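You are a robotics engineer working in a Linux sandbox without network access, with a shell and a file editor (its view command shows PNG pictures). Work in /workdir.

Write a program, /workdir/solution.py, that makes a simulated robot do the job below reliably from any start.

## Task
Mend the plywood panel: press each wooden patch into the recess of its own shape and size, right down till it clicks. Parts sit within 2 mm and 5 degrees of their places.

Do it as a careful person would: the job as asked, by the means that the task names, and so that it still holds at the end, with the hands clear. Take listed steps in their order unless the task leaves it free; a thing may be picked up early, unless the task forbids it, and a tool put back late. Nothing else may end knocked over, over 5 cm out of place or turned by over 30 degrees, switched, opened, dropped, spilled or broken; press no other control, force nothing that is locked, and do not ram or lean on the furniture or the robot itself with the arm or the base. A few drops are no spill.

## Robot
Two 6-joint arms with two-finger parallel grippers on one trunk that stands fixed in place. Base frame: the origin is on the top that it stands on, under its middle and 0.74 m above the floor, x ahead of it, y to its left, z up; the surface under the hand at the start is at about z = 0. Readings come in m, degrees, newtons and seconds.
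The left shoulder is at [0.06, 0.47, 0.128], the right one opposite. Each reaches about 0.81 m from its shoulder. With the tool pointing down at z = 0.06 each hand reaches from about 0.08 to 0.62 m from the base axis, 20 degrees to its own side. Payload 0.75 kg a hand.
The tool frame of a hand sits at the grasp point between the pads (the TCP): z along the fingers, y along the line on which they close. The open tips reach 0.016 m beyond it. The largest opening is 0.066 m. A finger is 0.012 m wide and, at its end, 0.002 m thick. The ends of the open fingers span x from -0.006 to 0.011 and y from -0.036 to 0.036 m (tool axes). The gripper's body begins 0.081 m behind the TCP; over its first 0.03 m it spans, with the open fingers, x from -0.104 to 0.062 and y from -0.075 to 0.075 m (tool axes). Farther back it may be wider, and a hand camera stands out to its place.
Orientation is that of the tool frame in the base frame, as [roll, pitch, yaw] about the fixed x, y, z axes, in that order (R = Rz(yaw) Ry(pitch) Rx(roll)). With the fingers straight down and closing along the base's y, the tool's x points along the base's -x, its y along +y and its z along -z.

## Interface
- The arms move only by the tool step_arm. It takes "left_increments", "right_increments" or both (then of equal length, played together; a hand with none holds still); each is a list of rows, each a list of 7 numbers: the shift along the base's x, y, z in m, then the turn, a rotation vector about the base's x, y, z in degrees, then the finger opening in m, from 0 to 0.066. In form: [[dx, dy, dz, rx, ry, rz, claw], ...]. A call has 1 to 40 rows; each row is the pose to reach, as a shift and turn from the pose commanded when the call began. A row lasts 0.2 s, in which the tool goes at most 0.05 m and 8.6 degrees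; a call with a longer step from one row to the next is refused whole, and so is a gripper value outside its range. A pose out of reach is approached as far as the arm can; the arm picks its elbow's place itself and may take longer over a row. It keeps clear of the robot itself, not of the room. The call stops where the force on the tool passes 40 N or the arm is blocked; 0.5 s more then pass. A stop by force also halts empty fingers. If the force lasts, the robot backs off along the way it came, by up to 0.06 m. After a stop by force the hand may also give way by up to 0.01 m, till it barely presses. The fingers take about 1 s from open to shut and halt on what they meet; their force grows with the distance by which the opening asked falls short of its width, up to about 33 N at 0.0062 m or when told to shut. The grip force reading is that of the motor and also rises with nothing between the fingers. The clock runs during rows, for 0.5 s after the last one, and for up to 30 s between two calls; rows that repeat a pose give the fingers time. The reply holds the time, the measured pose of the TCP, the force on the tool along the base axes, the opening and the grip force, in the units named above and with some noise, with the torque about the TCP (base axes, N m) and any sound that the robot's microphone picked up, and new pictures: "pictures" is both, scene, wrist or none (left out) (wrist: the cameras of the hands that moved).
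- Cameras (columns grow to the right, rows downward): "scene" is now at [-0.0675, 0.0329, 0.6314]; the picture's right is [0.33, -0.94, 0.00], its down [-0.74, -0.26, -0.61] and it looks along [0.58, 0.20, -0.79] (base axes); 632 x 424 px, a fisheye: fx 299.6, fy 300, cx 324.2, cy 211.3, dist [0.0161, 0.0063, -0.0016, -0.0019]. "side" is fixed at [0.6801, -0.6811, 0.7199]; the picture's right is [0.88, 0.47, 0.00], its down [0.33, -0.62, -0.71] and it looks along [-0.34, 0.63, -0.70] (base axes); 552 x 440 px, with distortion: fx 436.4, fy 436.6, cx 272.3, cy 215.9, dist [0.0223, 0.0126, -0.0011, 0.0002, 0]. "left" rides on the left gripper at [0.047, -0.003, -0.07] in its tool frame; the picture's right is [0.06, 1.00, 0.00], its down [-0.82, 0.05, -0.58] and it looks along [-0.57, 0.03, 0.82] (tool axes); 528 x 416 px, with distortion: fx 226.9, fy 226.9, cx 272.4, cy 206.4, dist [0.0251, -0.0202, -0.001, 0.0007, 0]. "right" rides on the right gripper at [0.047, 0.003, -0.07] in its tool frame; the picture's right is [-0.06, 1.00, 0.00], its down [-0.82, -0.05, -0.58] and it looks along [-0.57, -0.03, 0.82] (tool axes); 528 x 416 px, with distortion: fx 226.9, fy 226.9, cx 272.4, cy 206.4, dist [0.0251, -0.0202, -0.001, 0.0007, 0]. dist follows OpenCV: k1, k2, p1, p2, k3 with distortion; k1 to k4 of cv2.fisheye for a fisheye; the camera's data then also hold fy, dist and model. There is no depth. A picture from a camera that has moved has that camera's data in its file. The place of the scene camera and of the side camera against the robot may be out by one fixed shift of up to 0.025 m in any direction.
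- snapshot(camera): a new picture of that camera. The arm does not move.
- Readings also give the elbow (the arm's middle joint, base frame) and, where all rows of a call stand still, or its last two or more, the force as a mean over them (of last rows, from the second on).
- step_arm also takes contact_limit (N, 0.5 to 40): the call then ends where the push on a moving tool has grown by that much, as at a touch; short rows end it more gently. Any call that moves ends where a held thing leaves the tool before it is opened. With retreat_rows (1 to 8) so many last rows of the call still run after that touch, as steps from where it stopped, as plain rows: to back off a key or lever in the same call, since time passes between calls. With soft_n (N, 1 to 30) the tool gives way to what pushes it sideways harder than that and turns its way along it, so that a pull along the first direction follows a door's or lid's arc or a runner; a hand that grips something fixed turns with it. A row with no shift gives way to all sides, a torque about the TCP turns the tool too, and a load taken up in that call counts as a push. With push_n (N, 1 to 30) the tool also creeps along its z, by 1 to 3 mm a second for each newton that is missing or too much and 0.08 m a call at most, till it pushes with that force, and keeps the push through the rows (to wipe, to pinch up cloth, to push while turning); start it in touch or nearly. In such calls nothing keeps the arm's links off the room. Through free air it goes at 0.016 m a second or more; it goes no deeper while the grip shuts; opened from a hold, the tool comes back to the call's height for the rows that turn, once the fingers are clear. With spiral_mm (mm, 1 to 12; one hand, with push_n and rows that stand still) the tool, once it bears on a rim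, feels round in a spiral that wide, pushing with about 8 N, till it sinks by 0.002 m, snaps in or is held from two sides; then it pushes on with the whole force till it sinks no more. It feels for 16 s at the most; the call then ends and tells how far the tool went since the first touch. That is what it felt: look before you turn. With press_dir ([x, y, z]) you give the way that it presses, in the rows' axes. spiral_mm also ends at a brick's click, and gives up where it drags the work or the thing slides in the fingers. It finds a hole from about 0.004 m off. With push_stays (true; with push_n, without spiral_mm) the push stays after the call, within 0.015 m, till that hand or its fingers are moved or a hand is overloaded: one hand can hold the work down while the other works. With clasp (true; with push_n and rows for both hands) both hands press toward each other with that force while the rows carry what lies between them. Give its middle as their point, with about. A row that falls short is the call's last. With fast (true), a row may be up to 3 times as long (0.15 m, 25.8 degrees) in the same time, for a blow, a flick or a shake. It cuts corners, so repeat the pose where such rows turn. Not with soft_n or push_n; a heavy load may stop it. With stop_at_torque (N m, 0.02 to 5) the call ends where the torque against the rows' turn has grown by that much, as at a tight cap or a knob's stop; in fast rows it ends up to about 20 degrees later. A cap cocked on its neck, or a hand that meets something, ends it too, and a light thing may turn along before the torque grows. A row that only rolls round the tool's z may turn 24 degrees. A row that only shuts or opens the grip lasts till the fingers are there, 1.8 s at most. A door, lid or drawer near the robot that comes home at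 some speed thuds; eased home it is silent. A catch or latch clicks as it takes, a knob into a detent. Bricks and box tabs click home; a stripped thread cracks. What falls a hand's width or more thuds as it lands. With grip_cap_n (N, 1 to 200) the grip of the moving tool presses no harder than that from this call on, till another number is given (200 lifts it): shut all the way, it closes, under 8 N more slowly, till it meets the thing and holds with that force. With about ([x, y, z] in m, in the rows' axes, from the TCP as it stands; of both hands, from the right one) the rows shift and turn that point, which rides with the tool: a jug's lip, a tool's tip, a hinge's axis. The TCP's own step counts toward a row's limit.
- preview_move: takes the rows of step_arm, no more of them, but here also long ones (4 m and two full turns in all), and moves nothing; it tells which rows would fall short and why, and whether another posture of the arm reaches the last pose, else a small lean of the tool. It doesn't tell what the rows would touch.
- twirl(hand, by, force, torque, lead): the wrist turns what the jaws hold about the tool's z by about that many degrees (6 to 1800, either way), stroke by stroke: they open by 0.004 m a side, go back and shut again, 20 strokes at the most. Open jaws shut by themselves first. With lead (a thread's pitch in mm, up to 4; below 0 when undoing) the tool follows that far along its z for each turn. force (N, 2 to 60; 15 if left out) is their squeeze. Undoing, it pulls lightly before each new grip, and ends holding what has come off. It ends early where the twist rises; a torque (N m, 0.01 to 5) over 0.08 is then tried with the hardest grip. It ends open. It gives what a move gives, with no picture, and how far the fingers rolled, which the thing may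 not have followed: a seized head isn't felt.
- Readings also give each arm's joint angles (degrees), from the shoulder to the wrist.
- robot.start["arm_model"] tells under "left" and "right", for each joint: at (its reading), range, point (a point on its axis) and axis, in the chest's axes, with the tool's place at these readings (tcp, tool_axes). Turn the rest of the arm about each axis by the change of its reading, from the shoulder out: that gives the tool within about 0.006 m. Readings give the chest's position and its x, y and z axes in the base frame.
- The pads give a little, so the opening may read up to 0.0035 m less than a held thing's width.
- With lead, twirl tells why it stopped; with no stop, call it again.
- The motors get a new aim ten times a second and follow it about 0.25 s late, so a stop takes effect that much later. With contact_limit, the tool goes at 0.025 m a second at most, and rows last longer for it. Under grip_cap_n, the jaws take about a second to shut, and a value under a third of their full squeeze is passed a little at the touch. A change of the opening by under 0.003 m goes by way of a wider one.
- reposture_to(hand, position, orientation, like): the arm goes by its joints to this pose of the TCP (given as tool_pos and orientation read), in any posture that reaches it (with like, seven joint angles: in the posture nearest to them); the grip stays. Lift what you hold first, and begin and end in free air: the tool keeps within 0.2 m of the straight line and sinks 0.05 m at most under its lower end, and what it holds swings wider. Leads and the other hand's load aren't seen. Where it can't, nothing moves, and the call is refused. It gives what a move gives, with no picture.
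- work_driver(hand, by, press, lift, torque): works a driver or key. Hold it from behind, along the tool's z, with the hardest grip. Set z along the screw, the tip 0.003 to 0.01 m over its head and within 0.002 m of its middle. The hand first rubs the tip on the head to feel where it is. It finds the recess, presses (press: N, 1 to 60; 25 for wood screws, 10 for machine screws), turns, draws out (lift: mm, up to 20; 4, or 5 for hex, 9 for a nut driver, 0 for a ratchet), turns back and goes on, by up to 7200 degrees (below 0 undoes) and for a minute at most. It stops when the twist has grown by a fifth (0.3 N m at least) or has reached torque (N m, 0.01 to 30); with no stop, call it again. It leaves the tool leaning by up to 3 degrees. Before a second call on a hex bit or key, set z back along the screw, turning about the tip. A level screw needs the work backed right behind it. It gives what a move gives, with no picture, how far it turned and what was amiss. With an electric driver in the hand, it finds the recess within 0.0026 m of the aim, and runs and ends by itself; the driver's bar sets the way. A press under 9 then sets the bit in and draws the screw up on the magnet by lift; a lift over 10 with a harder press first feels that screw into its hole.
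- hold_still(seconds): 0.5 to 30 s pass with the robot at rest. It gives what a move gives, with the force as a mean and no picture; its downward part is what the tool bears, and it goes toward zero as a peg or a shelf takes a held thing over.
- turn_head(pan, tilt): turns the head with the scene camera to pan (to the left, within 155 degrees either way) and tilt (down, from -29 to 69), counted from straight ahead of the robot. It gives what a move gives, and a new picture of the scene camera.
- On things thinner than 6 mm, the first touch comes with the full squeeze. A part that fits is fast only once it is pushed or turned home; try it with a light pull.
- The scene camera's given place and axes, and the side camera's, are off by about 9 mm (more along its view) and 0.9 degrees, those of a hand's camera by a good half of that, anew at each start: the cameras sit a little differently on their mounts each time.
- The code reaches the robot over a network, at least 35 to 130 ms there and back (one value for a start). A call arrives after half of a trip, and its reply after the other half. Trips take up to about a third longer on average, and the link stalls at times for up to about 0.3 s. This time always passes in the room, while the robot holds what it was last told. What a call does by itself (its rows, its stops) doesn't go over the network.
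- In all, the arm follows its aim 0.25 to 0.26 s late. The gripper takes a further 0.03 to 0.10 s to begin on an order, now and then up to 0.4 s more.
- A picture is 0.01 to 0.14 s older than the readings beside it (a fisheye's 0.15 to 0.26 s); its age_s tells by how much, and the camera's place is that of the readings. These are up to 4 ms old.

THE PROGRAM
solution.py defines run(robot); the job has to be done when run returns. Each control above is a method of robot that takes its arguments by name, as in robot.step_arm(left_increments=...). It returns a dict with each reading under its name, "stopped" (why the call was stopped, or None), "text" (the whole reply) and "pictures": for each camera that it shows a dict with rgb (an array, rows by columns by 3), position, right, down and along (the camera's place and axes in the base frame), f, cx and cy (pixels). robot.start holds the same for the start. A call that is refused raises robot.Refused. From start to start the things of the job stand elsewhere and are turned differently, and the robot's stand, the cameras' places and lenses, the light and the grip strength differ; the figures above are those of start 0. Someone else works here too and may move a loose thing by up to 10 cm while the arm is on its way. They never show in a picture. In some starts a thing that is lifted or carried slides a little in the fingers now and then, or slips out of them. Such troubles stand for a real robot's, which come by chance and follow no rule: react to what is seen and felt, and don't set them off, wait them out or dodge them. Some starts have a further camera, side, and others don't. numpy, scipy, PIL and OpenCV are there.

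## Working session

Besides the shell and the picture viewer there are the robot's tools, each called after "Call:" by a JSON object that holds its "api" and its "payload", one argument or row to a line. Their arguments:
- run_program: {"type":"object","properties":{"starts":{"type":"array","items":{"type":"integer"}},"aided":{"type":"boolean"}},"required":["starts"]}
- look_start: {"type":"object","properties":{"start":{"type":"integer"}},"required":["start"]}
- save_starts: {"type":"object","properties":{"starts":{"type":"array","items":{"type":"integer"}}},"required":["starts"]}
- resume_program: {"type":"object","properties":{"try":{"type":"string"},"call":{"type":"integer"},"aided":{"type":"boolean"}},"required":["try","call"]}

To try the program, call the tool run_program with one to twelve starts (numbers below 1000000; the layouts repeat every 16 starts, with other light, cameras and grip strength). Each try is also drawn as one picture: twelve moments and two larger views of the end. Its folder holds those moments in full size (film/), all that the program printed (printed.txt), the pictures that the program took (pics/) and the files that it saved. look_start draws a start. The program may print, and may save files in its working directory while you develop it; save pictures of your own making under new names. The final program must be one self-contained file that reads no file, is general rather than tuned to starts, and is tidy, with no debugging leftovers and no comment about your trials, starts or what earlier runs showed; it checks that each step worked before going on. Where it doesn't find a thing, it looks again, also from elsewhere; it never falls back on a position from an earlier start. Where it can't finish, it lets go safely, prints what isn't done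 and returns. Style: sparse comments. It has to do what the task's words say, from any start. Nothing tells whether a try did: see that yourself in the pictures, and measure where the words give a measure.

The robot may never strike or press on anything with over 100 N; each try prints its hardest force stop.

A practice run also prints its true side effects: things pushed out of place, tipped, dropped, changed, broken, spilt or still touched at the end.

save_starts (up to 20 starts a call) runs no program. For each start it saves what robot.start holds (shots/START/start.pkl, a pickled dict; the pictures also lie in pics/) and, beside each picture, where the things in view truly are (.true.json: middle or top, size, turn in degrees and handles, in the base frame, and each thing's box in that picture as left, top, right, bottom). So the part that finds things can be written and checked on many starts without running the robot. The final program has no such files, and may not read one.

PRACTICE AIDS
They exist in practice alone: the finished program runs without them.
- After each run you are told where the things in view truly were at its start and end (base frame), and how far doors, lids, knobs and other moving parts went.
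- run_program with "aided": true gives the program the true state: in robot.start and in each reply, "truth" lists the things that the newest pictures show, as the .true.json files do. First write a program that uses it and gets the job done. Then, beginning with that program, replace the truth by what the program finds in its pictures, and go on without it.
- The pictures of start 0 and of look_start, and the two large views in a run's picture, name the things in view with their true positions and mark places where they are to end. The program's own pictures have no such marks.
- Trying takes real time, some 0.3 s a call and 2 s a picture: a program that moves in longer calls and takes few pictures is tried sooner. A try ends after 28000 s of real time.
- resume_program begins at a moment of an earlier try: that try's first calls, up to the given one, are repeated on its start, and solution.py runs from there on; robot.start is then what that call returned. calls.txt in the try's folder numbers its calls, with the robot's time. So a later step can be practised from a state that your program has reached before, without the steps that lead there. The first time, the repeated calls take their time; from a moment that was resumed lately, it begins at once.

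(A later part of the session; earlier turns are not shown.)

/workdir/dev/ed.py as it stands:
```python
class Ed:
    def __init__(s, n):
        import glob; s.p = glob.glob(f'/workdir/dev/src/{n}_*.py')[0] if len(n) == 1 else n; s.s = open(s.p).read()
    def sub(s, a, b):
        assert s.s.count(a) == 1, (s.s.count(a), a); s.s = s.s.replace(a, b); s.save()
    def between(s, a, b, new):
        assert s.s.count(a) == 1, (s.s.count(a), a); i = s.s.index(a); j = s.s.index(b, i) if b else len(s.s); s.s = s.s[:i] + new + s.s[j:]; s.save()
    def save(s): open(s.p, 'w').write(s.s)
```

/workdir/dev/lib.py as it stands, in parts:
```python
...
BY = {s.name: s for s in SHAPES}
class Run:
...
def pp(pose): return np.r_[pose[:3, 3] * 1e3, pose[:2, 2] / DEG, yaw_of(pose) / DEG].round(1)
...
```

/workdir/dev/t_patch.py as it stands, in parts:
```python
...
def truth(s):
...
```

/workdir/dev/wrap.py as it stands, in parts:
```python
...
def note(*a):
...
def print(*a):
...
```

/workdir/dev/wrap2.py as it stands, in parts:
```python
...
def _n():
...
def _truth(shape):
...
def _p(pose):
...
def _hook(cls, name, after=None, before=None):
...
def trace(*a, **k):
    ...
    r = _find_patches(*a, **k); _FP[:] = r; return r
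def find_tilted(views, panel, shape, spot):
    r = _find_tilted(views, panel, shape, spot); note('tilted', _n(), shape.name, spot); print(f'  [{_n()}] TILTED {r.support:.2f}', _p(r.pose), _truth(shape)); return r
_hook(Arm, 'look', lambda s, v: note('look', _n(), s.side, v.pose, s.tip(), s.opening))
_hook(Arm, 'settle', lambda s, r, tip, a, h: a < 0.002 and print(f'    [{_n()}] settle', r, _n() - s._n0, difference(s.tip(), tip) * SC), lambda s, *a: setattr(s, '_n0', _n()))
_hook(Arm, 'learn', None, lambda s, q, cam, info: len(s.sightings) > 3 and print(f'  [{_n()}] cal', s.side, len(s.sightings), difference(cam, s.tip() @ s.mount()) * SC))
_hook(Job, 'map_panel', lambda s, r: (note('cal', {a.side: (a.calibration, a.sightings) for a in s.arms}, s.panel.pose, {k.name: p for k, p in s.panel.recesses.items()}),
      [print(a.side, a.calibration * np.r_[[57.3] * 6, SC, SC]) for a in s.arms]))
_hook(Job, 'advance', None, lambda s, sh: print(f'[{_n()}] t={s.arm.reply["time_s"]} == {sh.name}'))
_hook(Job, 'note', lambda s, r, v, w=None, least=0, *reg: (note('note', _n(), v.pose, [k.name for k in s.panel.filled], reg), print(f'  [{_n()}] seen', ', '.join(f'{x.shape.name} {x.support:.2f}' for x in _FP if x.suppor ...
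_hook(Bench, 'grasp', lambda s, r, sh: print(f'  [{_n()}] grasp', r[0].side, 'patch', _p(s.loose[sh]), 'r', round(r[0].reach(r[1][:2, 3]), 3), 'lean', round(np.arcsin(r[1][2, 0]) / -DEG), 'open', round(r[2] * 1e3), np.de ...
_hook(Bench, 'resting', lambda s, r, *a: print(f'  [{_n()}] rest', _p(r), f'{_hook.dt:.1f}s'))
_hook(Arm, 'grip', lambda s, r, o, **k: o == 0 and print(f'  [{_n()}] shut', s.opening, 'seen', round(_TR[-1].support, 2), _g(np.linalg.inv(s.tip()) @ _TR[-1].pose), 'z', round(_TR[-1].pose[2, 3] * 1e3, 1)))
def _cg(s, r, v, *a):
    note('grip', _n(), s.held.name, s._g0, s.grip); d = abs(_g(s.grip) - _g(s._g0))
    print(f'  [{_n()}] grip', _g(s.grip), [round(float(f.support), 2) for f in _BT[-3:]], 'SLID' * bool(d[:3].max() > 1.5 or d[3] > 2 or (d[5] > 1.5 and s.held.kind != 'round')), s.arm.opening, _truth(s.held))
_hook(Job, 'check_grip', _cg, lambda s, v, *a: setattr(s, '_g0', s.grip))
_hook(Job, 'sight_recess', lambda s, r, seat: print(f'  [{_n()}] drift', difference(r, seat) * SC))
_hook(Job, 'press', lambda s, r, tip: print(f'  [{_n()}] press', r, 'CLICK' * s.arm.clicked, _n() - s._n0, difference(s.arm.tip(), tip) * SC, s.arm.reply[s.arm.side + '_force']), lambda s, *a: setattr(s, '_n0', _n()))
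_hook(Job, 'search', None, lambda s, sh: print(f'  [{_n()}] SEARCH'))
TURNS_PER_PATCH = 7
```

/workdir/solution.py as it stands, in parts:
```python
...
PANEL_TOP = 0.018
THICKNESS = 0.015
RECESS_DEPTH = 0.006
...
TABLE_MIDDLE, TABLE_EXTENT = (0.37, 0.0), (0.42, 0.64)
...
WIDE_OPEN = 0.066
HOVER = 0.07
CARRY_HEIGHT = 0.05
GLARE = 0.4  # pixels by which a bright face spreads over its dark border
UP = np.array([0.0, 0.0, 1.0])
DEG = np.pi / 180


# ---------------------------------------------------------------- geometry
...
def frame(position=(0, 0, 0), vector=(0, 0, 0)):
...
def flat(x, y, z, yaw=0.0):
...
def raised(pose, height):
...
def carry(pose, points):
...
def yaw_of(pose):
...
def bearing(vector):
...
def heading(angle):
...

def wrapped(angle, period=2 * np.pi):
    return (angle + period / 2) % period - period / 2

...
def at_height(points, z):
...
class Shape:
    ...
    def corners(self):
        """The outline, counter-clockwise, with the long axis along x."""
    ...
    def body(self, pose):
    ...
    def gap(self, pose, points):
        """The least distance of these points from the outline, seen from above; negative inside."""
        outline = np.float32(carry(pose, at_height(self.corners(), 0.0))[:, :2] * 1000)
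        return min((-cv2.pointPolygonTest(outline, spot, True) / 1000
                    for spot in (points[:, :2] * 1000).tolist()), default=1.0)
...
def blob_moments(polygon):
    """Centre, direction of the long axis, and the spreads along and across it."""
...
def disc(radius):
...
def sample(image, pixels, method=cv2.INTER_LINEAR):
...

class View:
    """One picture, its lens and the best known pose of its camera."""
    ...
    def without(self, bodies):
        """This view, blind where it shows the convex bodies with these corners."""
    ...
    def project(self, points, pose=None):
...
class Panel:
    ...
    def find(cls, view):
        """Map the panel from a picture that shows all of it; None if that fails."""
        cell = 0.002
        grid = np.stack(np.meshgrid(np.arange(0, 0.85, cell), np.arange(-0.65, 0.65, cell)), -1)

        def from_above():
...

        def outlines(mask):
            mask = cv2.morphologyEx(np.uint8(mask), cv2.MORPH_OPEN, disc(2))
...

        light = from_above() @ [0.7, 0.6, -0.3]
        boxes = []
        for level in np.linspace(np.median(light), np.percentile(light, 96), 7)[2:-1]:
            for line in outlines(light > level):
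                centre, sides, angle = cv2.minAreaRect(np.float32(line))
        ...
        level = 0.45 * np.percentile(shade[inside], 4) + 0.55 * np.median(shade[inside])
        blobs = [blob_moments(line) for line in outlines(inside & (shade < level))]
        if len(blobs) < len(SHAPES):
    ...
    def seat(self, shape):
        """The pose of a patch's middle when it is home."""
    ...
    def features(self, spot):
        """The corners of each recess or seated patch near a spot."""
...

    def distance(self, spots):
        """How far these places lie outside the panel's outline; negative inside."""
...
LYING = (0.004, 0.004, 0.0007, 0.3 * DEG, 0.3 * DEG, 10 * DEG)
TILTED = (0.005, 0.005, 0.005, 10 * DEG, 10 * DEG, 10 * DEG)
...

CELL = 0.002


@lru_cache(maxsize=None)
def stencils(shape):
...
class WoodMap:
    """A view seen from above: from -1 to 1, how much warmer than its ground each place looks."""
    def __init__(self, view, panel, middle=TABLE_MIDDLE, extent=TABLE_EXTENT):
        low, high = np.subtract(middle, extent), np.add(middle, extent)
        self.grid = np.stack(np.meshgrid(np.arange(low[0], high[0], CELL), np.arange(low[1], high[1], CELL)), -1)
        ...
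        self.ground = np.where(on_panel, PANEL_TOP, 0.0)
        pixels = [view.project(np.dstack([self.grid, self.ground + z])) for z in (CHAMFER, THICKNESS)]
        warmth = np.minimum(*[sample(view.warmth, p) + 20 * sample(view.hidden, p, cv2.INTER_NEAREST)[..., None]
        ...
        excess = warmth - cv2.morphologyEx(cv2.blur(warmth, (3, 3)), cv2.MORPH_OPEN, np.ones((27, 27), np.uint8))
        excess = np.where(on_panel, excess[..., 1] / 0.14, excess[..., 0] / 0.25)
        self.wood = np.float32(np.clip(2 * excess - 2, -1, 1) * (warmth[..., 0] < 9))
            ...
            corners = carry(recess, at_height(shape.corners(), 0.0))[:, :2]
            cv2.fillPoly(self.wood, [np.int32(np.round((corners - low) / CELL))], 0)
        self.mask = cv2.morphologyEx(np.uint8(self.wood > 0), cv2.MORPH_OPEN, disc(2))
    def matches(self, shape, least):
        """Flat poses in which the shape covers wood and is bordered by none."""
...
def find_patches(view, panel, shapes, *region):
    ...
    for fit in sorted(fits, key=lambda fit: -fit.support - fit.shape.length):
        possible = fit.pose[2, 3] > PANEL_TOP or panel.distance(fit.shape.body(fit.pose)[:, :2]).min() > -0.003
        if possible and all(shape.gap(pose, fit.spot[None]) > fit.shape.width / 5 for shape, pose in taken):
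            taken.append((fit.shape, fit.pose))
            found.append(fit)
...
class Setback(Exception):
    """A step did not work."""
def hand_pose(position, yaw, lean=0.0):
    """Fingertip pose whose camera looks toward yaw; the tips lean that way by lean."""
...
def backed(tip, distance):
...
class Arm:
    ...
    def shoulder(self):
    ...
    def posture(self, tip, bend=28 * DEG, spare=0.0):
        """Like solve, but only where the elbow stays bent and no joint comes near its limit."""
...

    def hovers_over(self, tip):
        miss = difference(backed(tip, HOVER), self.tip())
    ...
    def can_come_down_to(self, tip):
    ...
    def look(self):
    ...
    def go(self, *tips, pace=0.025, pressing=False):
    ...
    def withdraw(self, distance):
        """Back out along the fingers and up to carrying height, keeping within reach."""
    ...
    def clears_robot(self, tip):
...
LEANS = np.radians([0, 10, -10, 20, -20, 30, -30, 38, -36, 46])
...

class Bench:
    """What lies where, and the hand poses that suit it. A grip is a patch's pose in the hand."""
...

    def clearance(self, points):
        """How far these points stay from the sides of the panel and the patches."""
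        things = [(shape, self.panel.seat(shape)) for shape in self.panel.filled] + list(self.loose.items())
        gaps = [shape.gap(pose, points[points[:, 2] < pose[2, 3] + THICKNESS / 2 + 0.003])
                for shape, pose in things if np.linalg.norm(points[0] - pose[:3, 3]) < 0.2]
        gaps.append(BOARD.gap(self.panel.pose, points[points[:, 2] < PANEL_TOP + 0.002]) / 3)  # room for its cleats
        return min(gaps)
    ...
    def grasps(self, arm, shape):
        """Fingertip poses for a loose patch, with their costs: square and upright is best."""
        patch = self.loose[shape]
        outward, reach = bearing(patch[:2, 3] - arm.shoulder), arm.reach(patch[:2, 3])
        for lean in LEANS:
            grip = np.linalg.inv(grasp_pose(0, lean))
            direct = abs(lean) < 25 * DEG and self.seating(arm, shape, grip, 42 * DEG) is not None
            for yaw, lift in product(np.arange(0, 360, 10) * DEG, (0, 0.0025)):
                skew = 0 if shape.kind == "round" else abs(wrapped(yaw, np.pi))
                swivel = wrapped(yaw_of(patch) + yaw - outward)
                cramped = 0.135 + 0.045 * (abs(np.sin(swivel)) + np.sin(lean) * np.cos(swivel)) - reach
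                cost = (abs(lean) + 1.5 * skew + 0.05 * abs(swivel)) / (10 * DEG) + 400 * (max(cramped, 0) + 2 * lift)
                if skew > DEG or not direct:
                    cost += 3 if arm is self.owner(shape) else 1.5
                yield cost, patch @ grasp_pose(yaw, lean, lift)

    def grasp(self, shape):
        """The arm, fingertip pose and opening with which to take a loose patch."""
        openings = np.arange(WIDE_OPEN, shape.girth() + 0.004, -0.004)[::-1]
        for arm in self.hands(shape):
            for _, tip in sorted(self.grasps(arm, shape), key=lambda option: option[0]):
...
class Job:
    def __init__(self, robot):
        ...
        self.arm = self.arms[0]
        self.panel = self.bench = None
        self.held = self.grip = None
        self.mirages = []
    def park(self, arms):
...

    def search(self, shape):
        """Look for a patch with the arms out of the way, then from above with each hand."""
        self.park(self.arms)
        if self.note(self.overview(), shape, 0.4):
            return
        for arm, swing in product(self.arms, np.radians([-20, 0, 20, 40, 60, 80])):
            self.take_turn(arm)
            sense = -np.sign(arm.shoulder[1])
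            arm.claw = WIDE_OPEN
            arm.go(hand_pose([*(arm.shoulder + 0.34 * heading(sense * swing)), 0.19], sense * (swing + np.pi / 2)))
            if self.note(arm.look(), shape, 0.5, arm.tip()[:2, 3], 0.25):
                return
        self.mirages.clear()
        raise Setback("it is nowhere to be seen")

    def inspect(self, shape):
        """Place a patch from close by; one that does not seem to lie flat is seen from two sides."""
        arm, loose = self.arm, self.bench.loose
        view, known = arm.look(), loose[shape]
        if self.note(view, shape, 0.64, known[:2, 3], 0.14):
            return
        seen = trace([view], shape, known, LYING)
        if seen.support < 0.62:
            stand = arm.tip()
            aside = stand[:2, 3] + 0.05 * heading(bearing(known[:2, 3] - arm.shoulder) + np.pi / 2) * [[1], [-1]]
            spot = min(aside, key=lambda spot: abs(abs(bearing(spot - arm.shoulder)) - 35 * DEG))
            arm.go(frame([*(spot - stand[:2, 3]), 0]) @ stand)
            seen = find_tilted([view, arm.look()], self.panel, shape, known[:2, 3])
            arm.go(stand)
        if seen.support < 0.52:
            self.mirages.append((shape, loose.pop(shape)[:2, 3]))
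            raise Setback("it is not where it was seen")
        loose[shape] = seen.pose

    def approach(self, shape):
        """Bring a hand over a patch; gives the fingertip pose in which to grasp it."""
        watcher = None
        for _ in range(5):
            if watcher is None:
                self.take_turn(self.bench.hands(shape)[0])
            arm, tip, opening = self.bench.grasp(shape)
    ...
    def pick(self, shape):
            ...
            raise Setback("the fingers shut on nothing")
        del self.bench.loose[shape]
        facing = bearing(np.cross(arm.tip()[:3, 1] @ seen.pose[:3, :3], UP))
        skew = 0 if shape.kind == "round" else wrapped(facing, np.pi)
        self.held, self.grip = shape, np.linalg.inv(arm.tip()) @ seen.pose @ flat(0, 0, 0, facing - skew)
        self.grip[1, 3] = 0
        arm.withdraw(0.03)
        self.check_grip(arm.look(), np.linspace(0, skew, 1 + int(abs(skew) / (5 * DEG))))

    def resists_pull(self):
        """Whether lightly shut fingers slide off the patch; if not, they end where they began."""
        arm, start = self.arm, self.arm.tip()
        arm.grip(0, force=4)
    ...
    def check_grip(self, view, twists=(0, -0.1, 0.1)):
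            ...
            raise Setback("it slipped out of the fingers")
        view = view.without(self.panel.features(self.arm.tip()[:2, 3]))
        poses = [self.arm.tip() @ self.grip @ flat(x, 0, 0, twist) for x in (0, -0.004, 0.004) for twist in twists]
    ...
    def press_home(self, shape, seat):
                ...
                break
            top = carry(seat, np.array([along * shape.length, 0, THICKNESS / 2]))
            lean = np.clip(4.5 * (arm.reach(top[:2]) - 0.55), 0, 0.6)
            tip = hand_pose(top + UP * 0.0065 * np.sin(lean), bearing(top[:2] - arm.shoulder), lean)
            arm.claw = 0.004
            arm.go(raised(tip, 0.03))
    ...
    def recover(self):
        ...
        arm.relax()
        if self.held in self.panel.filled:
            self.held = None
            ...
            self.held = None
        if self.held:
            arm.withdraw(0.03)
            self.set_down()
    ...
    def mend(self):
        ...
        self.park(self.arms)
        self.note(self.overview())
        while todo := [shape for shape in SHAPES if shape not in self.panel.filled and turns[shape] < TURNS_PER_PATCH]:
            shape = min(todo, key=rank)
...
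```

View /workdir/runs/014_start40/film.png

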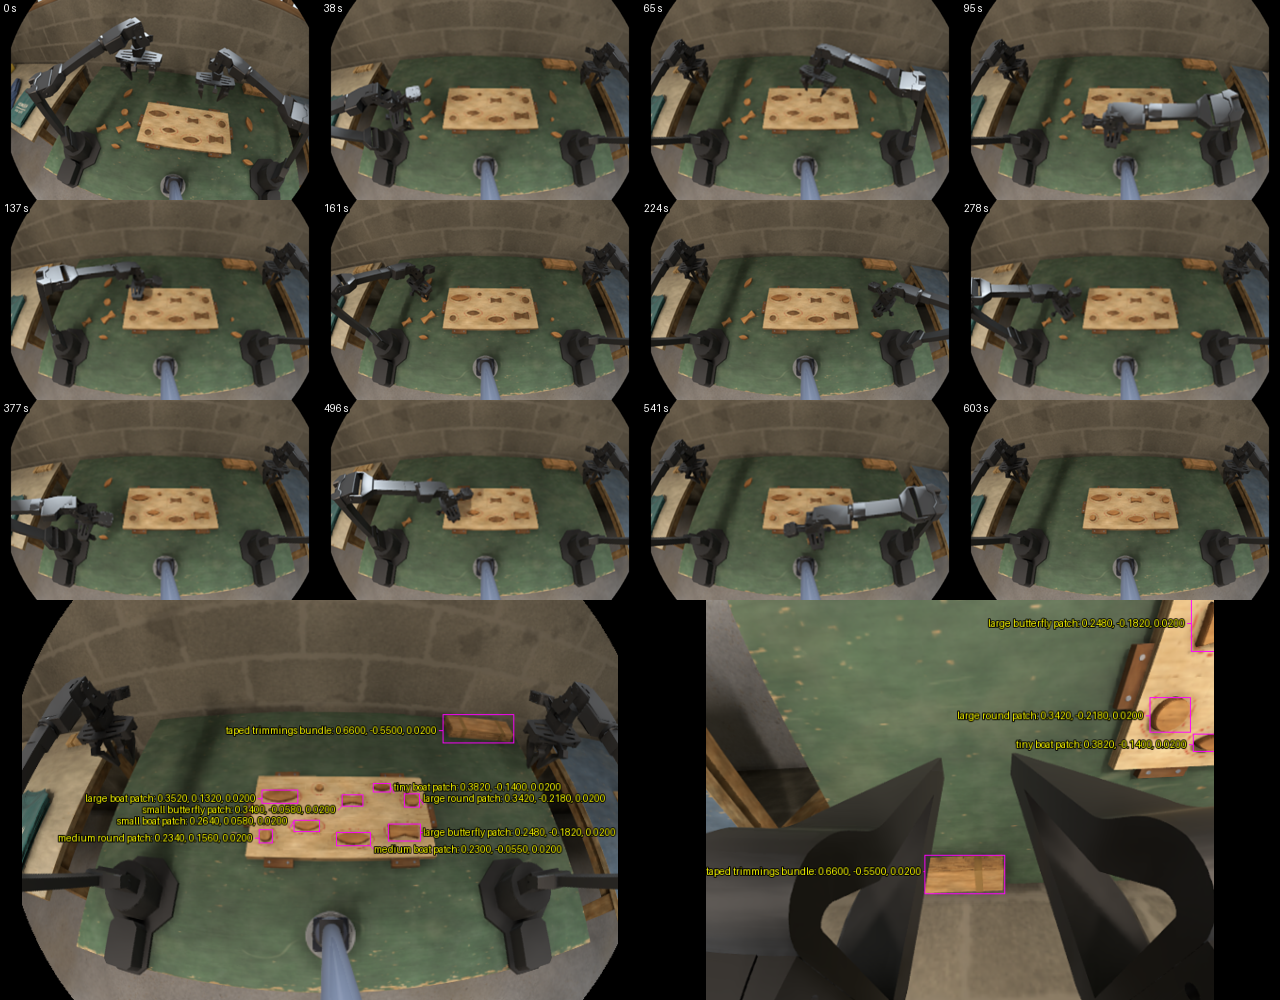

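```bash
cd /workdir/dev; rm -rf src_v3; cp -r src src_v3; cat > /tmp/e1.py <<'EOF'
from ed import Ed
a = Ed('a')
a.sub('''def wrapped(angle''', '''def tilt_of(pose):
    return np.arccos(min(abs(pose[2, 2]), 1))


def wrapped(angle''')

b = Ed('b')
b.sub('''class View:''', '''def outlines(mask, grid):
    """The borders of the sizeable blobs in a mask that lies on this grid of places."""
    mask = cv2.morphologyEx(np.uint8(mask), cv2.MORPH_OPEN, disc(2))
    found = cv2.findContours(mask, cv2.RETR_EXTERNAL, cv2.CHAIN_APPROX_NONE)[0]
    return [grid[line[:, 0, 1], line[:, 0, 0]] for line in sorted(found, key=cv2.contourArea, reverse=True)
            if cv2.contourArea(line) > 20]


class View:''')

c = Ed('c')
c.between("        def outlines(mask):", "        light = from_above()", "")
c.sub("outlines(light > level)", "outlines(light > level, grid)")
c.sub("outlines(inside & (shade < level))", "outlines(inside & (shade < level), grid)")
c.sub('''        cell = 0.002
        grid = np.stack(np.meshgrid(np.arange(0, 0.85, cell), np.arange(-0.65, 0.65, cell)), -1)
''', '''        grid = grid_round(TABLE_MIDDLE, TABLE_EXTENT)
''')
c.sub('''    def distance(self, spots):''', '''    def admits(self, corners):
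        """Whether a body with these corners stays out of the table and the panel."""
        sunk = corners[(self.distance(corners[:, :2]) < -0.003) & (corners[:, 2] < PANEL_TOP - 0.003)]
        if not len(sunk):
            return corners[:, 2].min() > -0.004
        return sunk[:, 2].min() > PANEL_TOP - RECESS_DEPTH - 0.003 and any(
            shape.gap(recess, sunk) < 0 for shape, recess in self.recesses.items() if shape not in self.filled)

    def ground(self, spots):
        return np.where(self.distance(spots) < 0, PANEL_TOP, 0.0)

    def distance(self, spots):''')
b.sub('''def outlines(mask''', '''def grid_round(middle, extent):
    low, high = np.subtract(middle, extent), np.add(middle, extent)
    return np.stack(np.meshgrid(np.arange(low[0], high[0], CELL), np.arange(low[1], high[1], CELL)), -1)


def outlines(mask''')
a.sub("GLARE = 0.4", "CELL = 0.002\nGLARE = 0.4")
a.sub("DEG = np.pi / 180\n", "DEG = np.pi / 180\nON_EDGE = 55 * DEG\n")

d = Ed('d')
d.sub("CELL = 0.002\n\n\n", "")
d.between("        low, high = np.subtract(middle, extent)", "        pixels = [view.project(np.dstack", '''        self.grid = grid_round(middle, extent)
        self.ground = panel.ground(self.grid)
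''')
d.sub("np.where(on_panel, excess", "np.where(self.ground > 0, excess")
d.sub("(corners - low) / CELL", "(corners - self.grid[0, 0]) / CELL")
d.sub('''        possible = fit.pose[2, 3] > PANEL_TOP or panel.distance(fit.shape.body(fit.pose)[:, :2]).min() > -0.003
        if possible and all(shape.gap(pose, fit.spot[None]) > fit.shape.width / 5 for shape, pose in taken):
''', '''        apart = all(shape.gap(pose, fit.spot[None]) > fit.shape.width / 5 for shape, pose in taken)
        if apart and panel.admits(fit.shape.body(fit.pose)):
''')
d.between("def find_tilted(", None, '''def find_tilted(views, panel, shape, spot):
    """The best sighting near a spot of a patch that may lean, stand on edge or lie in any recess."""
    def ranked(poses, freedom, slack):
        fits = [trace(views, shape, pose, freedom, slack) for pose in poses]
        for fit in fits:
            fit.support *= 1 if panel.admits(shape.body(fit.pose)) else 0.6
        return sorted(fits, key=lambda fit: -fit.support)

    maps = [WoodMap(view, panel, spot, 0.1) for view in views]
    blobs = [blob_moments(line)[:2] for line in outlines(np.min([wood.mask for wood in maps], 0), maps[0].grid)]
    places = [(place, yaw + turned) for place, yaw in blobs[:3] + [(spot, 0)] for turned in np.arange(6) * 30 * DEG]
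    starts = [flat(*place, panel.ground(place) + shape.width / 2, yaw) @ frame(vector=(np.pi / 2, 0, 0))
              for place, yaw in places]
    places = places[-6:] + [(pose[:2, 3], yaw_of(pose)) for wood in maps for pose in wood.matches(shape, 0.3)]
    starts += [flat(*place, z, yaw) for place, yaw in places for z in (0.012, 0.021, 0.03)]
    for other, recess in panel.recesses.items():
        if other not in panel.filled and np.linalg.norm(recess[:2, 3] - spot) < 0.06:
            starts += [panel.seat(other) @ frame((along * other.length, 0, 0)) for along in (0, -0.3, -0.15, 0.15, 0.3)]
    tilts = [frame(vector=(roll, pitch, 0)) for roll in (0, -0.3, 0.3, -0.6, 0.6) for pitch in (0, -0.3, 0.3)]
    best = ranked([fit.pose @ tilt for fit in ranked(starts, TILTED, 0.007)[:6] for tilt in tilts], TILTED, 0.005)[0]
    best = ranked([best.pose], TILTED, 0.003)[0]
    level = [flat(*best.spot, z + THICKNESS / 2, yaw_of(best.pose)) for z in (0, PANEL_TOP - RECESS_DEPTH, PANEL_TOP)]
    lying = ranked(level, LYING, 0.003)[0]
    return lying if lying.support > best.support - 0.08 else best


def find_changes(before, after, panel):
    """Places where a piece of wood may have turned up between two views of a camera at rest."""
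    wood = WoodMap(after, panel)
    pixels = after.project(np.dstack([wood.grid, wood.ground + THICKNESS / 2]))
    change = sample(np.log(after.soft + 10) - np.log(before.soft + 10), pixels)
    changed = np.linalg.norm(change - np.median(change, (0, 1)), axis=2) > 0.2
    warm = cv2.dilate(wood.mask, disc(2)) + wood.ground > 0
    shown = sample(after.hidden, pixels, cv2.INTER_NEAREST) == 0
    return [blob_moments(line)[0] for line in outlines(changed & warm & shown, wood.grid)]

''')

e = Ed('e')
e.sub('''    def hovers_over(self, tip):''', '''    def pointing_at(self, point):
        """An easy fingertip pose at this point: upright nearby, and leaning to reach far."""
        lean = np.clip(4.5 * (self.reach(point[:2]) - 0.55), 0, 0.8)
        return hand_pose(point + UP * 0.0065 * np.sin(lean), bearing(point[:2] - self.shoulder), lean)

    def hovers_over(self, tip):''')

f = Ed('f')
f.sub('''    def clearance(self, points):
        """How far these points stay from the sides of the panel and the patches."""
        things = [(shape, self.panel.seat(shape)) for shape in self.panel.filled] + list(self.loose.items())
        gaps = [shape.gap(pose, points[points[:, 2] < pose[2, 3] + THICKNESS / 2 + 0.003])
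                for shape, pose in things if np.linalg.norm(points[0] - pose[:3, 3]) < 0.2]
''', '''    def patches(self):
        return [(shape, self.panel.seat(shape)) for shape in self.panel.filled] + list(self.loose.items())

    def clearance(self, points):
        """How far these points stay from the sides of the panel and the patches."""
        gaps = [shape.gap(pose, points[points[:, 2] < shape.body(pose)[:, 2].max() + 0.003])
                for shape, pose in self.patches() if np.linalg.norm(points[0] - pose[:3, 3]) < 0.2]
''')
a.sub('''        outline = np.float32(carry(pose, at_height(self.corners(), 0.0))[:, :2] * 1000)
''', '''        shadow = np.float32(self.body(pose)[:, :2] * 1000)
        outline = cv2.convexHull(shadow) if tilt_of(pose) > 10 * DEG else shadow[:len(shadow) // 2]
''')
f.between('''        patch = self.loose[shape]
        outward''', '''    def grasp(self, shape):''', '''        patch = self.loose[shape]
        outward, reach = bearing(patch[:2, 3] - arm.shoulder), arm.reach(patch[:2, 3])
        bases = [(patch, 0)] if tilt_of(patch) < ON_EDGE else []
        if tilt_of(patch) > 3 * DEG:
            bases.append((levelled(shape, patch), 4))
        for (base, penalty), lean in product(bases, LEANS):
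            grip = np.linalg.inv(grasp_pose(0, lean))
            direct = abs(lean) < 25 * DEG and self.seating(arm, shape, grip, 42 * DEG) is not None
            for yaw, lift in product(np.arange(0, 360, 10) * DEG, (0, 0.0025)):
                skew = 0 if shape.kind == "round" and base is patch else abs(wrapped(yaw, np.pi))
                swivel = wrapped(yaw_of(base) + yaw - outward)
                cramped = 0.135 + 0.045 * (abs(np.sin(swivel)) + np.sin(lean) * np.cos(swivel)) - reach
                cost = (abs(lean) + 1.5 * skew + 0.05 * abs(swivel)) / (10 * DEG) + 400 * (max(cramped, 0) + 2 * lift)
                if skew > DEG or not direct:
                    cost += 3 if arm is self.owner(shape) else 1.5
                yield cost + penalty, base @ grasp_pose(yaw, lean, lift)

''')
f.sub('''class Bench:''', '''def levelled(shape, pose):
    """An upright frame in a tilted patch, whose y axis is the best line to pinch it along."""
    by_face = shape.kind == "round" or tilt_of(pose) > ON_EDGE
    return flat(*pose[:3, 3], bearing(pose[:3, 2]) + np.pi / 2 * (tilt_of(pose) > ON_EDGE) if by_face else yaw_of(pose))


class Bench:''')

g = Ed('g')
g.sub("        self.panel = self.bench = None\n", "        self.panel = self.bench = self.first_view = None\n")
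g.between('''    def search(self, shape):''', '''    def approach(self, shape):''', '''    def search(self, shape):
        """Look for a patch from the head, then wherever something has changed, then all over."""
        self.park(self.arms)
        view = self.overview()
        if self.note(view, shape):
            return
        view = view.without(other.body(pose) for other, pose in self.bench.patches())
        for spot in find_changes(self.first_view, view, self.panel)[:4]:
            self.take_turn(min(self.arms, key=lambda arm: arm.reach(spot)))
            tip = self.arm.pointing_at(np.r_[spot, self.panel.ground(spot) + THICKNESS / 2])
            if self.arm.can_come_down_to(tip) and self.arm.clears_robot(tip):
                if self.inspect(shape, frame(tip[:3, 3]), tip):
                    return
        if self.note(view, shape, 0.4):
            return
        for arm, swing in product(self.arms, np.radians([-20, 0, 20, 40, 60, 80])):
            self.take_turn(arm)
            sense = -np.sign(arm.shoulder[1])
            arm.claw = WIDE_OPEN
            arm.go(hand_pose([*(arm.shoulder + 0.34 * heading(sense * swing)), 0.19], sense * (swing + np.pi / 2)))
            if self.note(arm.look(), shape, 0.5, arm.tip()[:2, 3], 0.25):
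                return
        self.mirages.clear()
        raise Setback("it is nowhere to be seen")

    def inspect(self, shape, known, tip):
        """Place a patch from close by; one that does not seem to lie flat is seen from two sides."""
        arm, stand = self.arm, backed(tip, HOVER)
        arm.claw = WIDE_OPEN
        arm.go(stand)
        view = arm.look()
        self.bench.loose.pop(shape, None)
        if self.note(view, shape, 0.64, known[:2, 3], 0.14):
            return True
        seen = trace([view], shape, known, LYING)
        if seen.support < 0.62:
            aside = stand[:2, 3] + 0.05 * heading(bearing(known[:2, 3] - arm.shoulder) + np.pi / 2) * [[1], [-1]]
            spot = min(aside, key=lambda spot: abs(abs(bearing(spot - arm.shoulder)) - 35 * DEG))
            arm.go(frame([*(spot - stand[:2, 3]), 0]) @ stand)
            seated = [other.body(self.panel.seat(other)) for other in self.panel.filled]
            seen = find_tilted([view.without(seated), arm.look().without(seated)], self.panel, shape, known[:2, 3])
            arm.go(stand)
        if seen.support < 0.5:
            self.mirages.append((shape, known[:2, 3]))
            return False
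        self.bench.loose[shape] = seen.pose
        return True

''')
g.sub('''            arm.claw = WIDE_OPEN
            arm.go(backed(tip, HOVER))
            self.inspect(shape)
''', '''            if not self.inspect(shape, self.bench.loose[shape], tip):
                raise Setback("it is not where it was seen")
''')
g.between('''        del self.bench.loose[shape]
        facing''', '''    def resists_pull''', '''        del self.bench.loose[shape]
        facing = bearing(np.cross(arm.tip()[:3, 1] @ seen.pose[:3, :3], UP))
        skew = 0 if shape.kind == "round" else wrapped(facing, np.pi)
        self.held, self.grip = shape, np.linalg.inv(arm.tip()) @ seen.pose @ flat(0, 0, 0, facing - skew)
        self.grip[1, 3] = 0
        if tilt_of(seen.pose) > ON_EDGE:
            self.grip = np.linalg.inv(arm.tip()) @ toppled(shape, seen.pose)
        arm.withdraw(0.03)
        self.check_grip(arm.look(), np.linspace(0, skew, 1 + int(abs(skew) / (5 * DEG))))

''')
f.sub('''class Bench:''', '''def toppled(shape, pose):
    """Where a patch on edge comes to lie, seen from itself, if it is let go halfway over."""
    halfway = frame((0, 0, 0.35 * shape.width + 0.002), (np.pi / 4, 0, 0))
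    return levelled(shape, pose) @ np.linalg.inv(halfway)


class Bench:''')
g.sub('''        view = view.without(self.panel.features(''', '''        if abs(self.grip[1, 2]) > 0.2:  # held askew, and only to be laid down
            return
        view = view.without(self.panel.features(''')
g.between('''            top = carry(seat, np.array([along''', '''            arm.claw = 0.004''', '''            tip = arm.pointing_at(carry(seat, np.array([along * shape.length, 0, THICKNESS / 2])))
''')
g.between('''        if self.held in self.panel.filled:''', '''        if self.held:
            arm.withdraw(0.03)''', '''        if self.held in self.panel.filled or not arm.holding:
            self.held = None
''')
g.sub('''        self.note(self.overview())
        while''', '''        self.first_view = self.overview()
        self.note(self.first_view)
        while''')
w = Ed('wrap2.py')
w.sub("TURNS_PER_PATCH = 7", '''TURNS_PER_PATCH = 8
_find_changes = find_changes
def find_changes(a, b, p):
    r = _find_changes(a, b, p); print(f'  [{_n()}] CHANGES', (np.array(r) * 1e3).round().tolist()); return r
_hook(Job, 'inspect', lambda s, r, sh, *a: print(f'  [{_n()}] inspect', r, _truth(sh)))''')
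w.sub("note('tilted', _n(), shape.name, spot)", "note('tilted', _n(), shape.name, spot, [k.name for k in panel.filled])")
w.sub("_p(r.pose), _truth(shape)); return r", "_p(r.pose), 'tilt', round(tilt_of(r.pose) / DEG)); return r")
EOF
python3 - < /tmp/e1.py
cat > wrap3.py <<'EOF'


_pick = Job.pick; _dropped = set(); _rng = []
def _fumble(s, shape):
    _pick(s, shape)
    if not _rng: _rng.append(np.random.default_rng(int(s.robot.start['pictures']['scene']['rgb'].sum()) + SEED))
    rng, arm = _rng[0], s.arm
    if not s.held or shape in _dropped: return
    _dropped.add(shape)
    if rng.random() > 0.7: return
    over = rng.random() < 0.6
    for _ in range(3000):
        spot = rng.uniform([0.1, -0.45], [0.55, 0.4]); d = s.panel.distance(spot)
        roll = 0 if rng.random() < (0.7 if over else 0.2) else rng.choice([-1, 1]) * rng.uniform(40, 66) * DEG
        tip = flat(*spot, 0.05 + 0.014 * abs(roll) * over, bearing(spot - arm.shoulder) + rng.uniform(-1.5, 1.5)) @ frame(vector=(roll, 0, 0)) @ frame(vector=(0, np.pi, 0))
        if (d < 0.02 if over else d > 0.04) and 0.25 < arm.reach(spot) < 0.55 and arm.posture(tip) is not None and all(np.linalg.norm(p[:2, 3] - spot) > 0.04 for p in s.bench.loose.values()) and s.bench.clearance(hand_points(raised(tip, -0.008), 0.066)) > 0.01 and np.linalg.norm(spot) > 0.2: break
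    arm.go(raised(tip, 0.03), tip); arm.grip(0.066); arm.go(backed(tip, 0.04), hand_pose([*spot, 0.09], bearing(spot - arm.shoulder))); arm.grip(0)
    s.robot.snapshot(camera=arm.side)
    print(f'  [{_n()}] DROP', (spot * 1e3).round(), round(roll / DEG), _truth(shape))
    raise Setback('dropped')
Job.pick = _fumble
SEED = 0
EOF
cat > mk.sh <<'EOF'
cd /workdir/dev
if [ "$1" = final ]; then cat src/[a-g]_*.py > ../solution.py; elif [ "$1" = drop ]; then cat src/[a-g]_*.py wrap.py wrap2.py wrap3.py > ../solution.py; else cat src/[a-g]_*.py wrap.py wrap2.py > ../solution.py; fi
cd ..; python3 -c "import solution"; rm -rf __pycache__
EOF
sh mk.sh drop
cat > b4.py <<'EOF'
# re-run find_tilted on logged cases
from lib import *
import time
for name in sys.argv[1:]:
    R = Run(name)
    for t in [n for n in R.notes if n[0] == 'tilted']:
        n = t[1]; vs = [R.view(n - 2), R.view(n)]; sh = BY[t[2]]
        R.panel.filled = {BY[k] for k in (t[4] if len(t) > 4 else R.noted[n - 2][3])}
        seated = [o.body(R.panel.seat(o)) for o in R.panel.filled]
        t0 = time.time(); r = find_tilted([v.without(seated) for v in vs], R.panel, sh, t[3]); T = vs[0].truth.get(t[2]) or vs[1].truth.get(t[2])
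        print(name, n, t[2], f'{r.support:.2f}', pp(r.pose), round(tilt_of(r.pose) / DEG), T and (T['centre'], T['yaw'], T['tilt']), f'{time.time() - t0:.1f}s')
EOF
python3 b4.py 12.16 13.22 13.28 14.25 14.17 14.42 11; python3 b2.py 14.25
```

```text
12.16 221 tiny boat 0.49 [ 437.1 -186.3   26.1   -0.    -0.    81.2] 0 ([0.434, -0.181, 0.024], -95.0, 22) 2.1s
12.16 318 large boat 0.61 [407.9  73.6  25.9  -0.1   0.2  84. ] 0 ([0.409, 0.076, 0.026], 83.0, 0) 1.9s
12.16 322 large boat 0.56 [408.1  73.5  26.1   0.    0.1  83.6] 0 ([0.409, 0.076, 0.026], 83.0, 0) 2.1s
12.16 326 large boat 0.58 [407.8  72.6  25.4  -0.1   0.1  84.1] 0 ([0.409, 0.076, 0.026], 83.0, 0) 1.7s
12.16 330 large boat 0.61 [407.7  73.7  26.3   0.    0.1  83.7] 0 ([0.409, 0.076, 0.026], 83.0, 0) 2.0s
12.16 334 large boat 0.59 [408.   72.9  26.   -0.1   0.1  84.4] 0 ([0.409, 0.076, 0.026], 83.0, 0) 2.0s
12.16 511 large boat 0.56 [407.5  73.5  26.    0.    0.1  83.7] 0 ([0.408, 0.076, 0.026], 83.0, 0) 1.7s
12.16 515 large boat 0.58 [407.5  73.2  25.7  -0.1   0.1  84.2] 0 ([0.408, 0.076, 0.026], 83.0, 0) 1.6s
12.16 519 large boat 0.55 [407.7  73.2  25.9  -0.    0.1  83.8] 0 ([0.408, 0.076, 0.026], 83.0, 0) 1.8s
13.22 457 large round 0.61 [ 415.4 -290.2   27.6  -11.   -18.5 -158.3] 22 ([0.399, -0.314, 0.025], 107.0, 17) 1.7s
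13.22 634 large round 0.59 [ 410.8 -294.4   19.3    0.1   -0.    13.2] 0 ([0.393, -0.317, 0.021], 107.0, 0) 1.7s
13.28 408 small round 0.47 [445.5  16.   24.8  -0.1  -0.  141.5] 0 ([0.428, 0.028, 0.023], -140.0, 32) 1.9s
13.28 414 small round 0.77 [444.   14.6  22.9  24.6  43.4 146.9] 60 ([0.428, 0.028, 0.023], -140.0, 32) 2.0s
14.25 105 large butterfly 0.20 [ 187.4 -230.8   41.8   48.2  -27.6   59. ] 76 ([0.115, -0.138, 0.008], 105.0, 180) 1.7s
14.25 347 medium round 0.45 [ 357.9 -519.8    8.5   -0.     0.1   -2.5] 0 ([0.358, -0.514, 0.008], 136.0, 0) 1.8s
14.17 93 medium boat 0.61 [607.9 172.4   7.2  -0.1  -0.1   8.7] 0 ([0.61, 0.179, 0.008], -171.0, 0) 2.0s
14.42 162 large butterfly 0.74 [323.  283.7   7.6   0.1   0.   37.9] 0 ([0.293, 0.281, 0.008], -141.0, 0) 2.1s
11 402 small butterfly 0.74 [125.  358.1   6.6  -0.    0.  130.1] 0 ([0.13, 0.357, 0.008], -50.0, 0) 2.0s
11 407 small butterfly 0.72 [125.3 358.2   6.9  -0.1  -0.  130.1] 0 ([0.13, 0.357, 0.008], -50.0, 0) 2.0s
11 412 small butterfly 0.67 [125.1 358.2   7.2   0.    0.  130. ] 0 ([0.13, 0.357, 0.008], -50.0, 0) 1.9s
11 434 small round 0.27 [320.1 112.9   7.5   0.   -0.   -7.2] 0 ([0.428, -0.071, 0.02], 99.0, 0) 2.2s
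11 487 small round 0.48 [370.6 118.6   9.6  -2.6 -55.   -2.4] 74 ([0.428, -0.072, 0.02], 99.0, 0) 1.9s
11 496 small round 0.42 [353.5 115.9   9.4   1.3 -57.3   1.3] 89 ([0.428, -0.072, 0.02], 99.0, 0) 1.9s
11 535 small round 0.33 [320.4 112.8   7.2  -0.    0.   46.1] 0 ([0.428, -0.072, 0.02], 99.0, 0) 2.1s
11 546 small round 0.45 [372.5 111.9  16.   57.2   0.8  90.4] 86 ([0.428, -0.072, 0.02], 99.0, 0) 1.9s
14.25 0.99/-0.03 0.97/+0.01 0.94/+0.00[215 180 135] 0.97/-0.03 0.97/+0.01 0.97/-0.04 0.98/-0.06 0.98/-0.24 0.99/-0.24 0.95/-0.24[173 151 116] 0.95/-0.31 0.96/-0.25 0.94/-0.33 0.99/-0.24
```

```bash
cd /workdir/dev; cat > /tmp/e1.py <<'EOF'
from ed import Ed
c = Ed('c')
c.sub("> PANEL_TOP - RECESS_DEPTH - 0.003 and any(", "> PANEL_TOP - 2 * RECESS_DEPTH and any(")
EOF
python3 - < /tmp/e1.py; sh mk.sh drop; python3 b4.py 13.28
```

```text
13.28 408 small round 0.63 [443.2  15.1  19.6  -9.  -23.7 179.3] 26 ([0.428, 0.028, 0.023], -140.0, 32) 2.2s
13.28 414 small round 0.77 [444.   14.6  22.9  24.6  43.4 146.9] 60 ([0.428, 0.028, 0.023], -140.0, 32) 2.1s
```

Call:
{"api": "run_program", "payload": {
  "starts": [48,50,51,52,55,62],
  "aided": true
}}

```text
start 48: the program ran to its end; ended at 904 s after 570 calls; force stops 0; side effects: none; picture: runs/015_start48/film.png
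truly, at the start (base frame, m): large boat patch middle [0.564, -0.307, 0.008], turned -31.0 degrees; small round patch middle [0.23, -0.389, 0.008], turned -51.0 degrees; small butterfly patch middle [0.275, 0.369, 0.008], turned 8.0 degrees; tiny boat patch middle [0.28, 0.276, 0.008], turned -122.0 degrees; large round patch middle [0.351, 0.288, 0.008], turned -70.0 degrees; medium round patch middle [0.574, -0.389, 0.008], turned 75.0 degrees; small boat patch middle [0.473, -0.365, 0.008], turned -111.0 degrees; medium boat patch middle [0.641, 0.06, 0.008], turned -147.0 degrees; large butterfly patch middle [0.462, 0.292, 0.008], turned 68.0 degrees; plywood panel middle [0.35, -0.08, 0.009], turned -90.0 degrees
truly, at the end (base frame, m): large boat patch middle [0.402, 0.082, 0.02], turned 90.0 degrees; small round patch middle [0.428, -0.022, 0.02], turned 20.0 degrees; small butterfly patch middle [0.39, -0.108, 0.02], turned -90.0 degrees; tiny boat patch middle [0.432, -0.19, 0.02], turned -90.0 degrees; large round patch middle [0.392, -0.268, 0.02], turned -177.0 degrees; medium round patch middle [0.284, 0.106, 0.02], turned -123.0 degrees; small boat patch middle [0.314, 0.008, 0.02], turned -90.0 degrees; medium boat patch middle [0.28, -0.105, 0.02], turned 90.0 degrees; large butterfly patch middle [0.298, -0.232, 0.02], turned 90.0 degrees
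7 setbacks; 1 misses; All patches have clicked into their recesses. real 855 cpu 39

start 50: the program ran to its end; ended at 1016 s after 683 calls; force stops 0; side effects: none; picture: runs/015_start50/film.png
truly, at the start (base frame, m): large boat patch middle [0.487, -0.401, 0.008], turned -150.0 degrees; small round patch middle [0.295, -0.33, 0.008], turned 66.0 degrees; small butterfly patch middle [0.241, 0.448, 0.008], turned -13.0 degrees; tiny boat patch middle [0.242, 0.282, 0.008], turned -39.0 degrees; large round patch middle [0.331, 0.433, 0.008], turned 176.0 degrees; medium round patch middle [0.457, -0.482, 0.008], turned -12.0 degrees; small boat patch middle [0.344, -0.412, 0.008], turned -114.0 degrees; medium boat patch middle [0.435, 0.401, 0.008], turned 17.0 degrees; large butterfly patch middle [0.484, 0.285, 0.008], turned -8.0 degrees; plywood panel middle [0.35, -0.03, 0.009], turned -90.0 degrees
truly, at the end (base frame, m): large boat patch middle [0.401, 0.132, 0.02], turned -90.0 degrees; small round patch middle [0.427, 0.028, 0.02], turned 109.0 degrees; small butterfly patch middle [0.39, -0.058, 0.02], turned -90.0 degrees; tiny boat patch middle [0.432, -0.14, 0.02], turned -89.0 degrees; large round patch middle [0.392, -0.218, 0.02], turned 57.0 degrees; medium round patch middle [0.283, 0.156, 0.02], turned 165.0 degrees; small boat patch middle [0.18, -0.133, 0.013], turned -135.0 degrees; medium boat patch middle [0.28, -0.055, 0.02], turned -90.0 degrees; large butterfly patch middle [0.298, -0.182, 0.02], turned -90.0 degrees
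19 setbacks; 5 misses; Not done: small boat real 951 cpu 46

start 51: the program ran to its end; ended at 1324 s after 837 calls; force stops 0; side effects: none; picture: runs/015_start51/film.png
truly, at the start (base frame, m): large boat patch middle [0.425, -0.566, 0.008], turned -175.0 degrees; small round patch middle [0.156, -0.38, 0.008], turned 176.0 degrees; small butterfly patch middle [0.197, 0.394, 0.008], turned -29.0 degrees; tiny boat patch middle [0.232, 0.239, 0.008], turned -25.0 degrees; large round patch middle [0.409, 0.283, 0.008], turned -20.0 degrees; medium round patch middle [0.332, -0.591, 0.008], turned 14.0 degrees; small boat patch middle [0.353, -0.42, 0.008], turned 140.0 degrees; medium boat patch middle [0.578, 0.186, 0.008], turned -106.0 degrees; large butterfly patch middle [0.413, 0.2, 0.008], turned -151.0 degrees; plywood panel middle [0.35, -0.13, 0.009], turned -90.0 degrees
truly, at the end (base frame, m): large boat patch middle [0.401, 0.031, 0.02], turned -90.0 degrees; small round patch middle [0.393, -0.173, 0.022], turned 106.0 degrees; small butterfly patch middle [0.141, -0.16, 0.008], turned -108.0 degrees; tiny boat patch middle [0.431, -0.241, 0.02], turned 90.0 degrees; large round patch middle [0.391, -0.319, 0.02], turned -103.0 degrees; medium round patch middle [0.283, 0.055, 0.02], turned 111.0 degrees; small boat patch middle [0.313, -0.043, 0.02], turned -90.0 degrees; medium boat patch middle [0.279, -0.156, 0.02], turned -90.0 degrees; large butterfly patch middle [0.297, -0.283, 0.02], turned 90.0 degrees; plywood panel middle [0.349, -0.131, 0.009], turned -90.0 degrees
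12 setbacks; 18 misses; Not done: small butterfly, small round real 1344 cpu 85

start 52: the program ran to its end; ended at 1678 s after 1041 calls; force stops 8, the hardest at 53 N; side effects: none; picture: runs/015_start52/film.png
truly, at the start (base frame, m): large boat patch middle [0.484, -0.417, 0.008], turned -16.0 degrees; small round patch middle [0.19, -0.394, 0.008], turned 59.0 degrees; small butterfly patch middle [0.183, 0.337, 0.008], turned 21.0 degrees; tiny boat patch middle [0.074, 0.143, 0.008], turned -80.0 degrees; large round patch middle [0.399, 0.319, 0.008], turned -155.0 degrees; medium round patch middle [0.281, -0.486, 0.008], turned -114.0 degrees; small boat patch middle [0.314, -0.386, 0.008], turned 161.0 degrees; medium boat patch middle [0.476, 0.178, 0.008], turned -118.0 degrees; large butterfly patch middle [0.356, 0.225, 0.008], turned -6.0 degrees; plywood panel middle [0.3, -0.08, 0.009], turned -90.0 degrees
truly, at the end (base frame, m): large boat patch middle [0.332, 0.073, 0.032], turned 56.0 degrees; small round patch middle [0.378, -0.022, 0.02], turned 176.0 degrees; small butterfly patch middle [0.146, 0.098, 0.008], turned -98.0 degrees; tiny boat patch middle [0.35, 0.054, 0.023], turned -75.0 degrees; large round patch middle [0.342, -0.268, 0.02], turned 174.0 degrees; medium round patch middle [0.234, 0.106, 0.02], turned 24.0 degrees; small boat patch middle [0.264, 0.008, 0.02], turned -89.0 degrees; medium boat patch middle [0.23, -0.105, 0.02], turned -90.0 degrees; large butterfly patch middle [0.248, -0.232, 0.02], turned -90.0 degrees; taped trimmings bundle middle [0.66, -0.6, 0.02], turned -89.0 degrees
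31 setbacks; 6 misses; Not done: large boat, tiny boat, small butterfly real 1611 cpu 152

start 55: the program ran to its end; ended at 946 s after 594 calls; force stops 0; side effects: none; picture: runs/015_start55/film.png
truly, at the start (base frame, m): large boat patch middle [0.435, -0.441, 0.008], turned -84.0 degrees; small round patch middle [0.176, -0.482, 0.008], turned -12.0 degrees; small butterfly patch middle [0.13, 0.357, 0.008], turned -50.0 degrees; tiny boat patch middle [0.276, 0.242, 0.008], turned 70.0 degrees; large round patch middle [0.332, 0.355, 0.008], turned 57.0 degrees; medium round patch middle [0.353, -0.553, 0.008], turned 102.0 degrees; small boat patch middle [0.345, -0.436, 0.008], turned -150.0 degrees; medium boat patch middle [0.59, 0.179, 0.008], turned 25.0 degrees; large butterfly patch middle [0.369, 0.232, 0.008], turned -130.0 degrees; plywood panel middle [0.35, -0.13, 0.009], turned -90.0 degrees
truly, at the end (base frame, m): large boat patch middle [0.402, 0.032, 0.02], turned 90.0 degrees; small round patch middle [0.428, -0.072, 0.02], turned 94.0 degrees; small butterfly patch middle [0.39, -0.158, 0.02], turned -90.0 degrees; tiny boat patch middle [0.432, -0.24, 0.02], turned -90.0 degrees; large round patch middle [0.392, -0.318, 0.02], turned -71.0 degrees; medium round patch middle [0.284, 0.056, 0.02], turned 101.0 degrees; small boat patch middle [0.314, -0.042, 0.02], turned -90.0 degrees; medium boat patch middle [0.28, -0.155, 0.02], turned -90.0 degrees; large butterfly patch middle [0.298, -0.282, 0.02], turned -90.0 degrees; plywood panel middle [0.35, -0.13, 0.009], turned -90.0 degrees
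8 setbacks; 2 misses; All patches have clicked into their recesses. real 925 cpu 50

start 62: the program ran to its end; ended at 962 s after 662 calls; force stops 0; side effects: none; picture: runs/015_start62/film.png
truly, at the start (base frame, m): large boat patch middle [0.418, -0.305, 0.008], turned 89.0 degrees; small round patch middle [0.092, -0.193, 0.008], turned -179.0 degrees; small butterfly patch middle [0.364, 0.514, 0.008], turned 119.0 degrees; tiny boat patch middle [0.186, 0.434, 0.008], turned -157.0 degrees; large round patch middle [0.327, 0.383, 0.008], turned 154.0 degrees; medium round patch middle [0.093, -0.244, 0.008], turned 48.0 degrees; small boat patch middle [0.219, -0.255, 0.008], turned 147.0 degrees; medium boat patch middle [0.44, 0.401, 0.008], turned -156.0 degrees; large butterfly patch middle [0.415, 0.328, 0.008], turned 7.0 degrees; plywood panel middle [0.3, 0.02, 0.009], turned -90.0 degrees
truly, at the end (base frame, m): 
7 setbacks; 5 misses; All patches have clicked into their recesses. real 921 cpu 44
```

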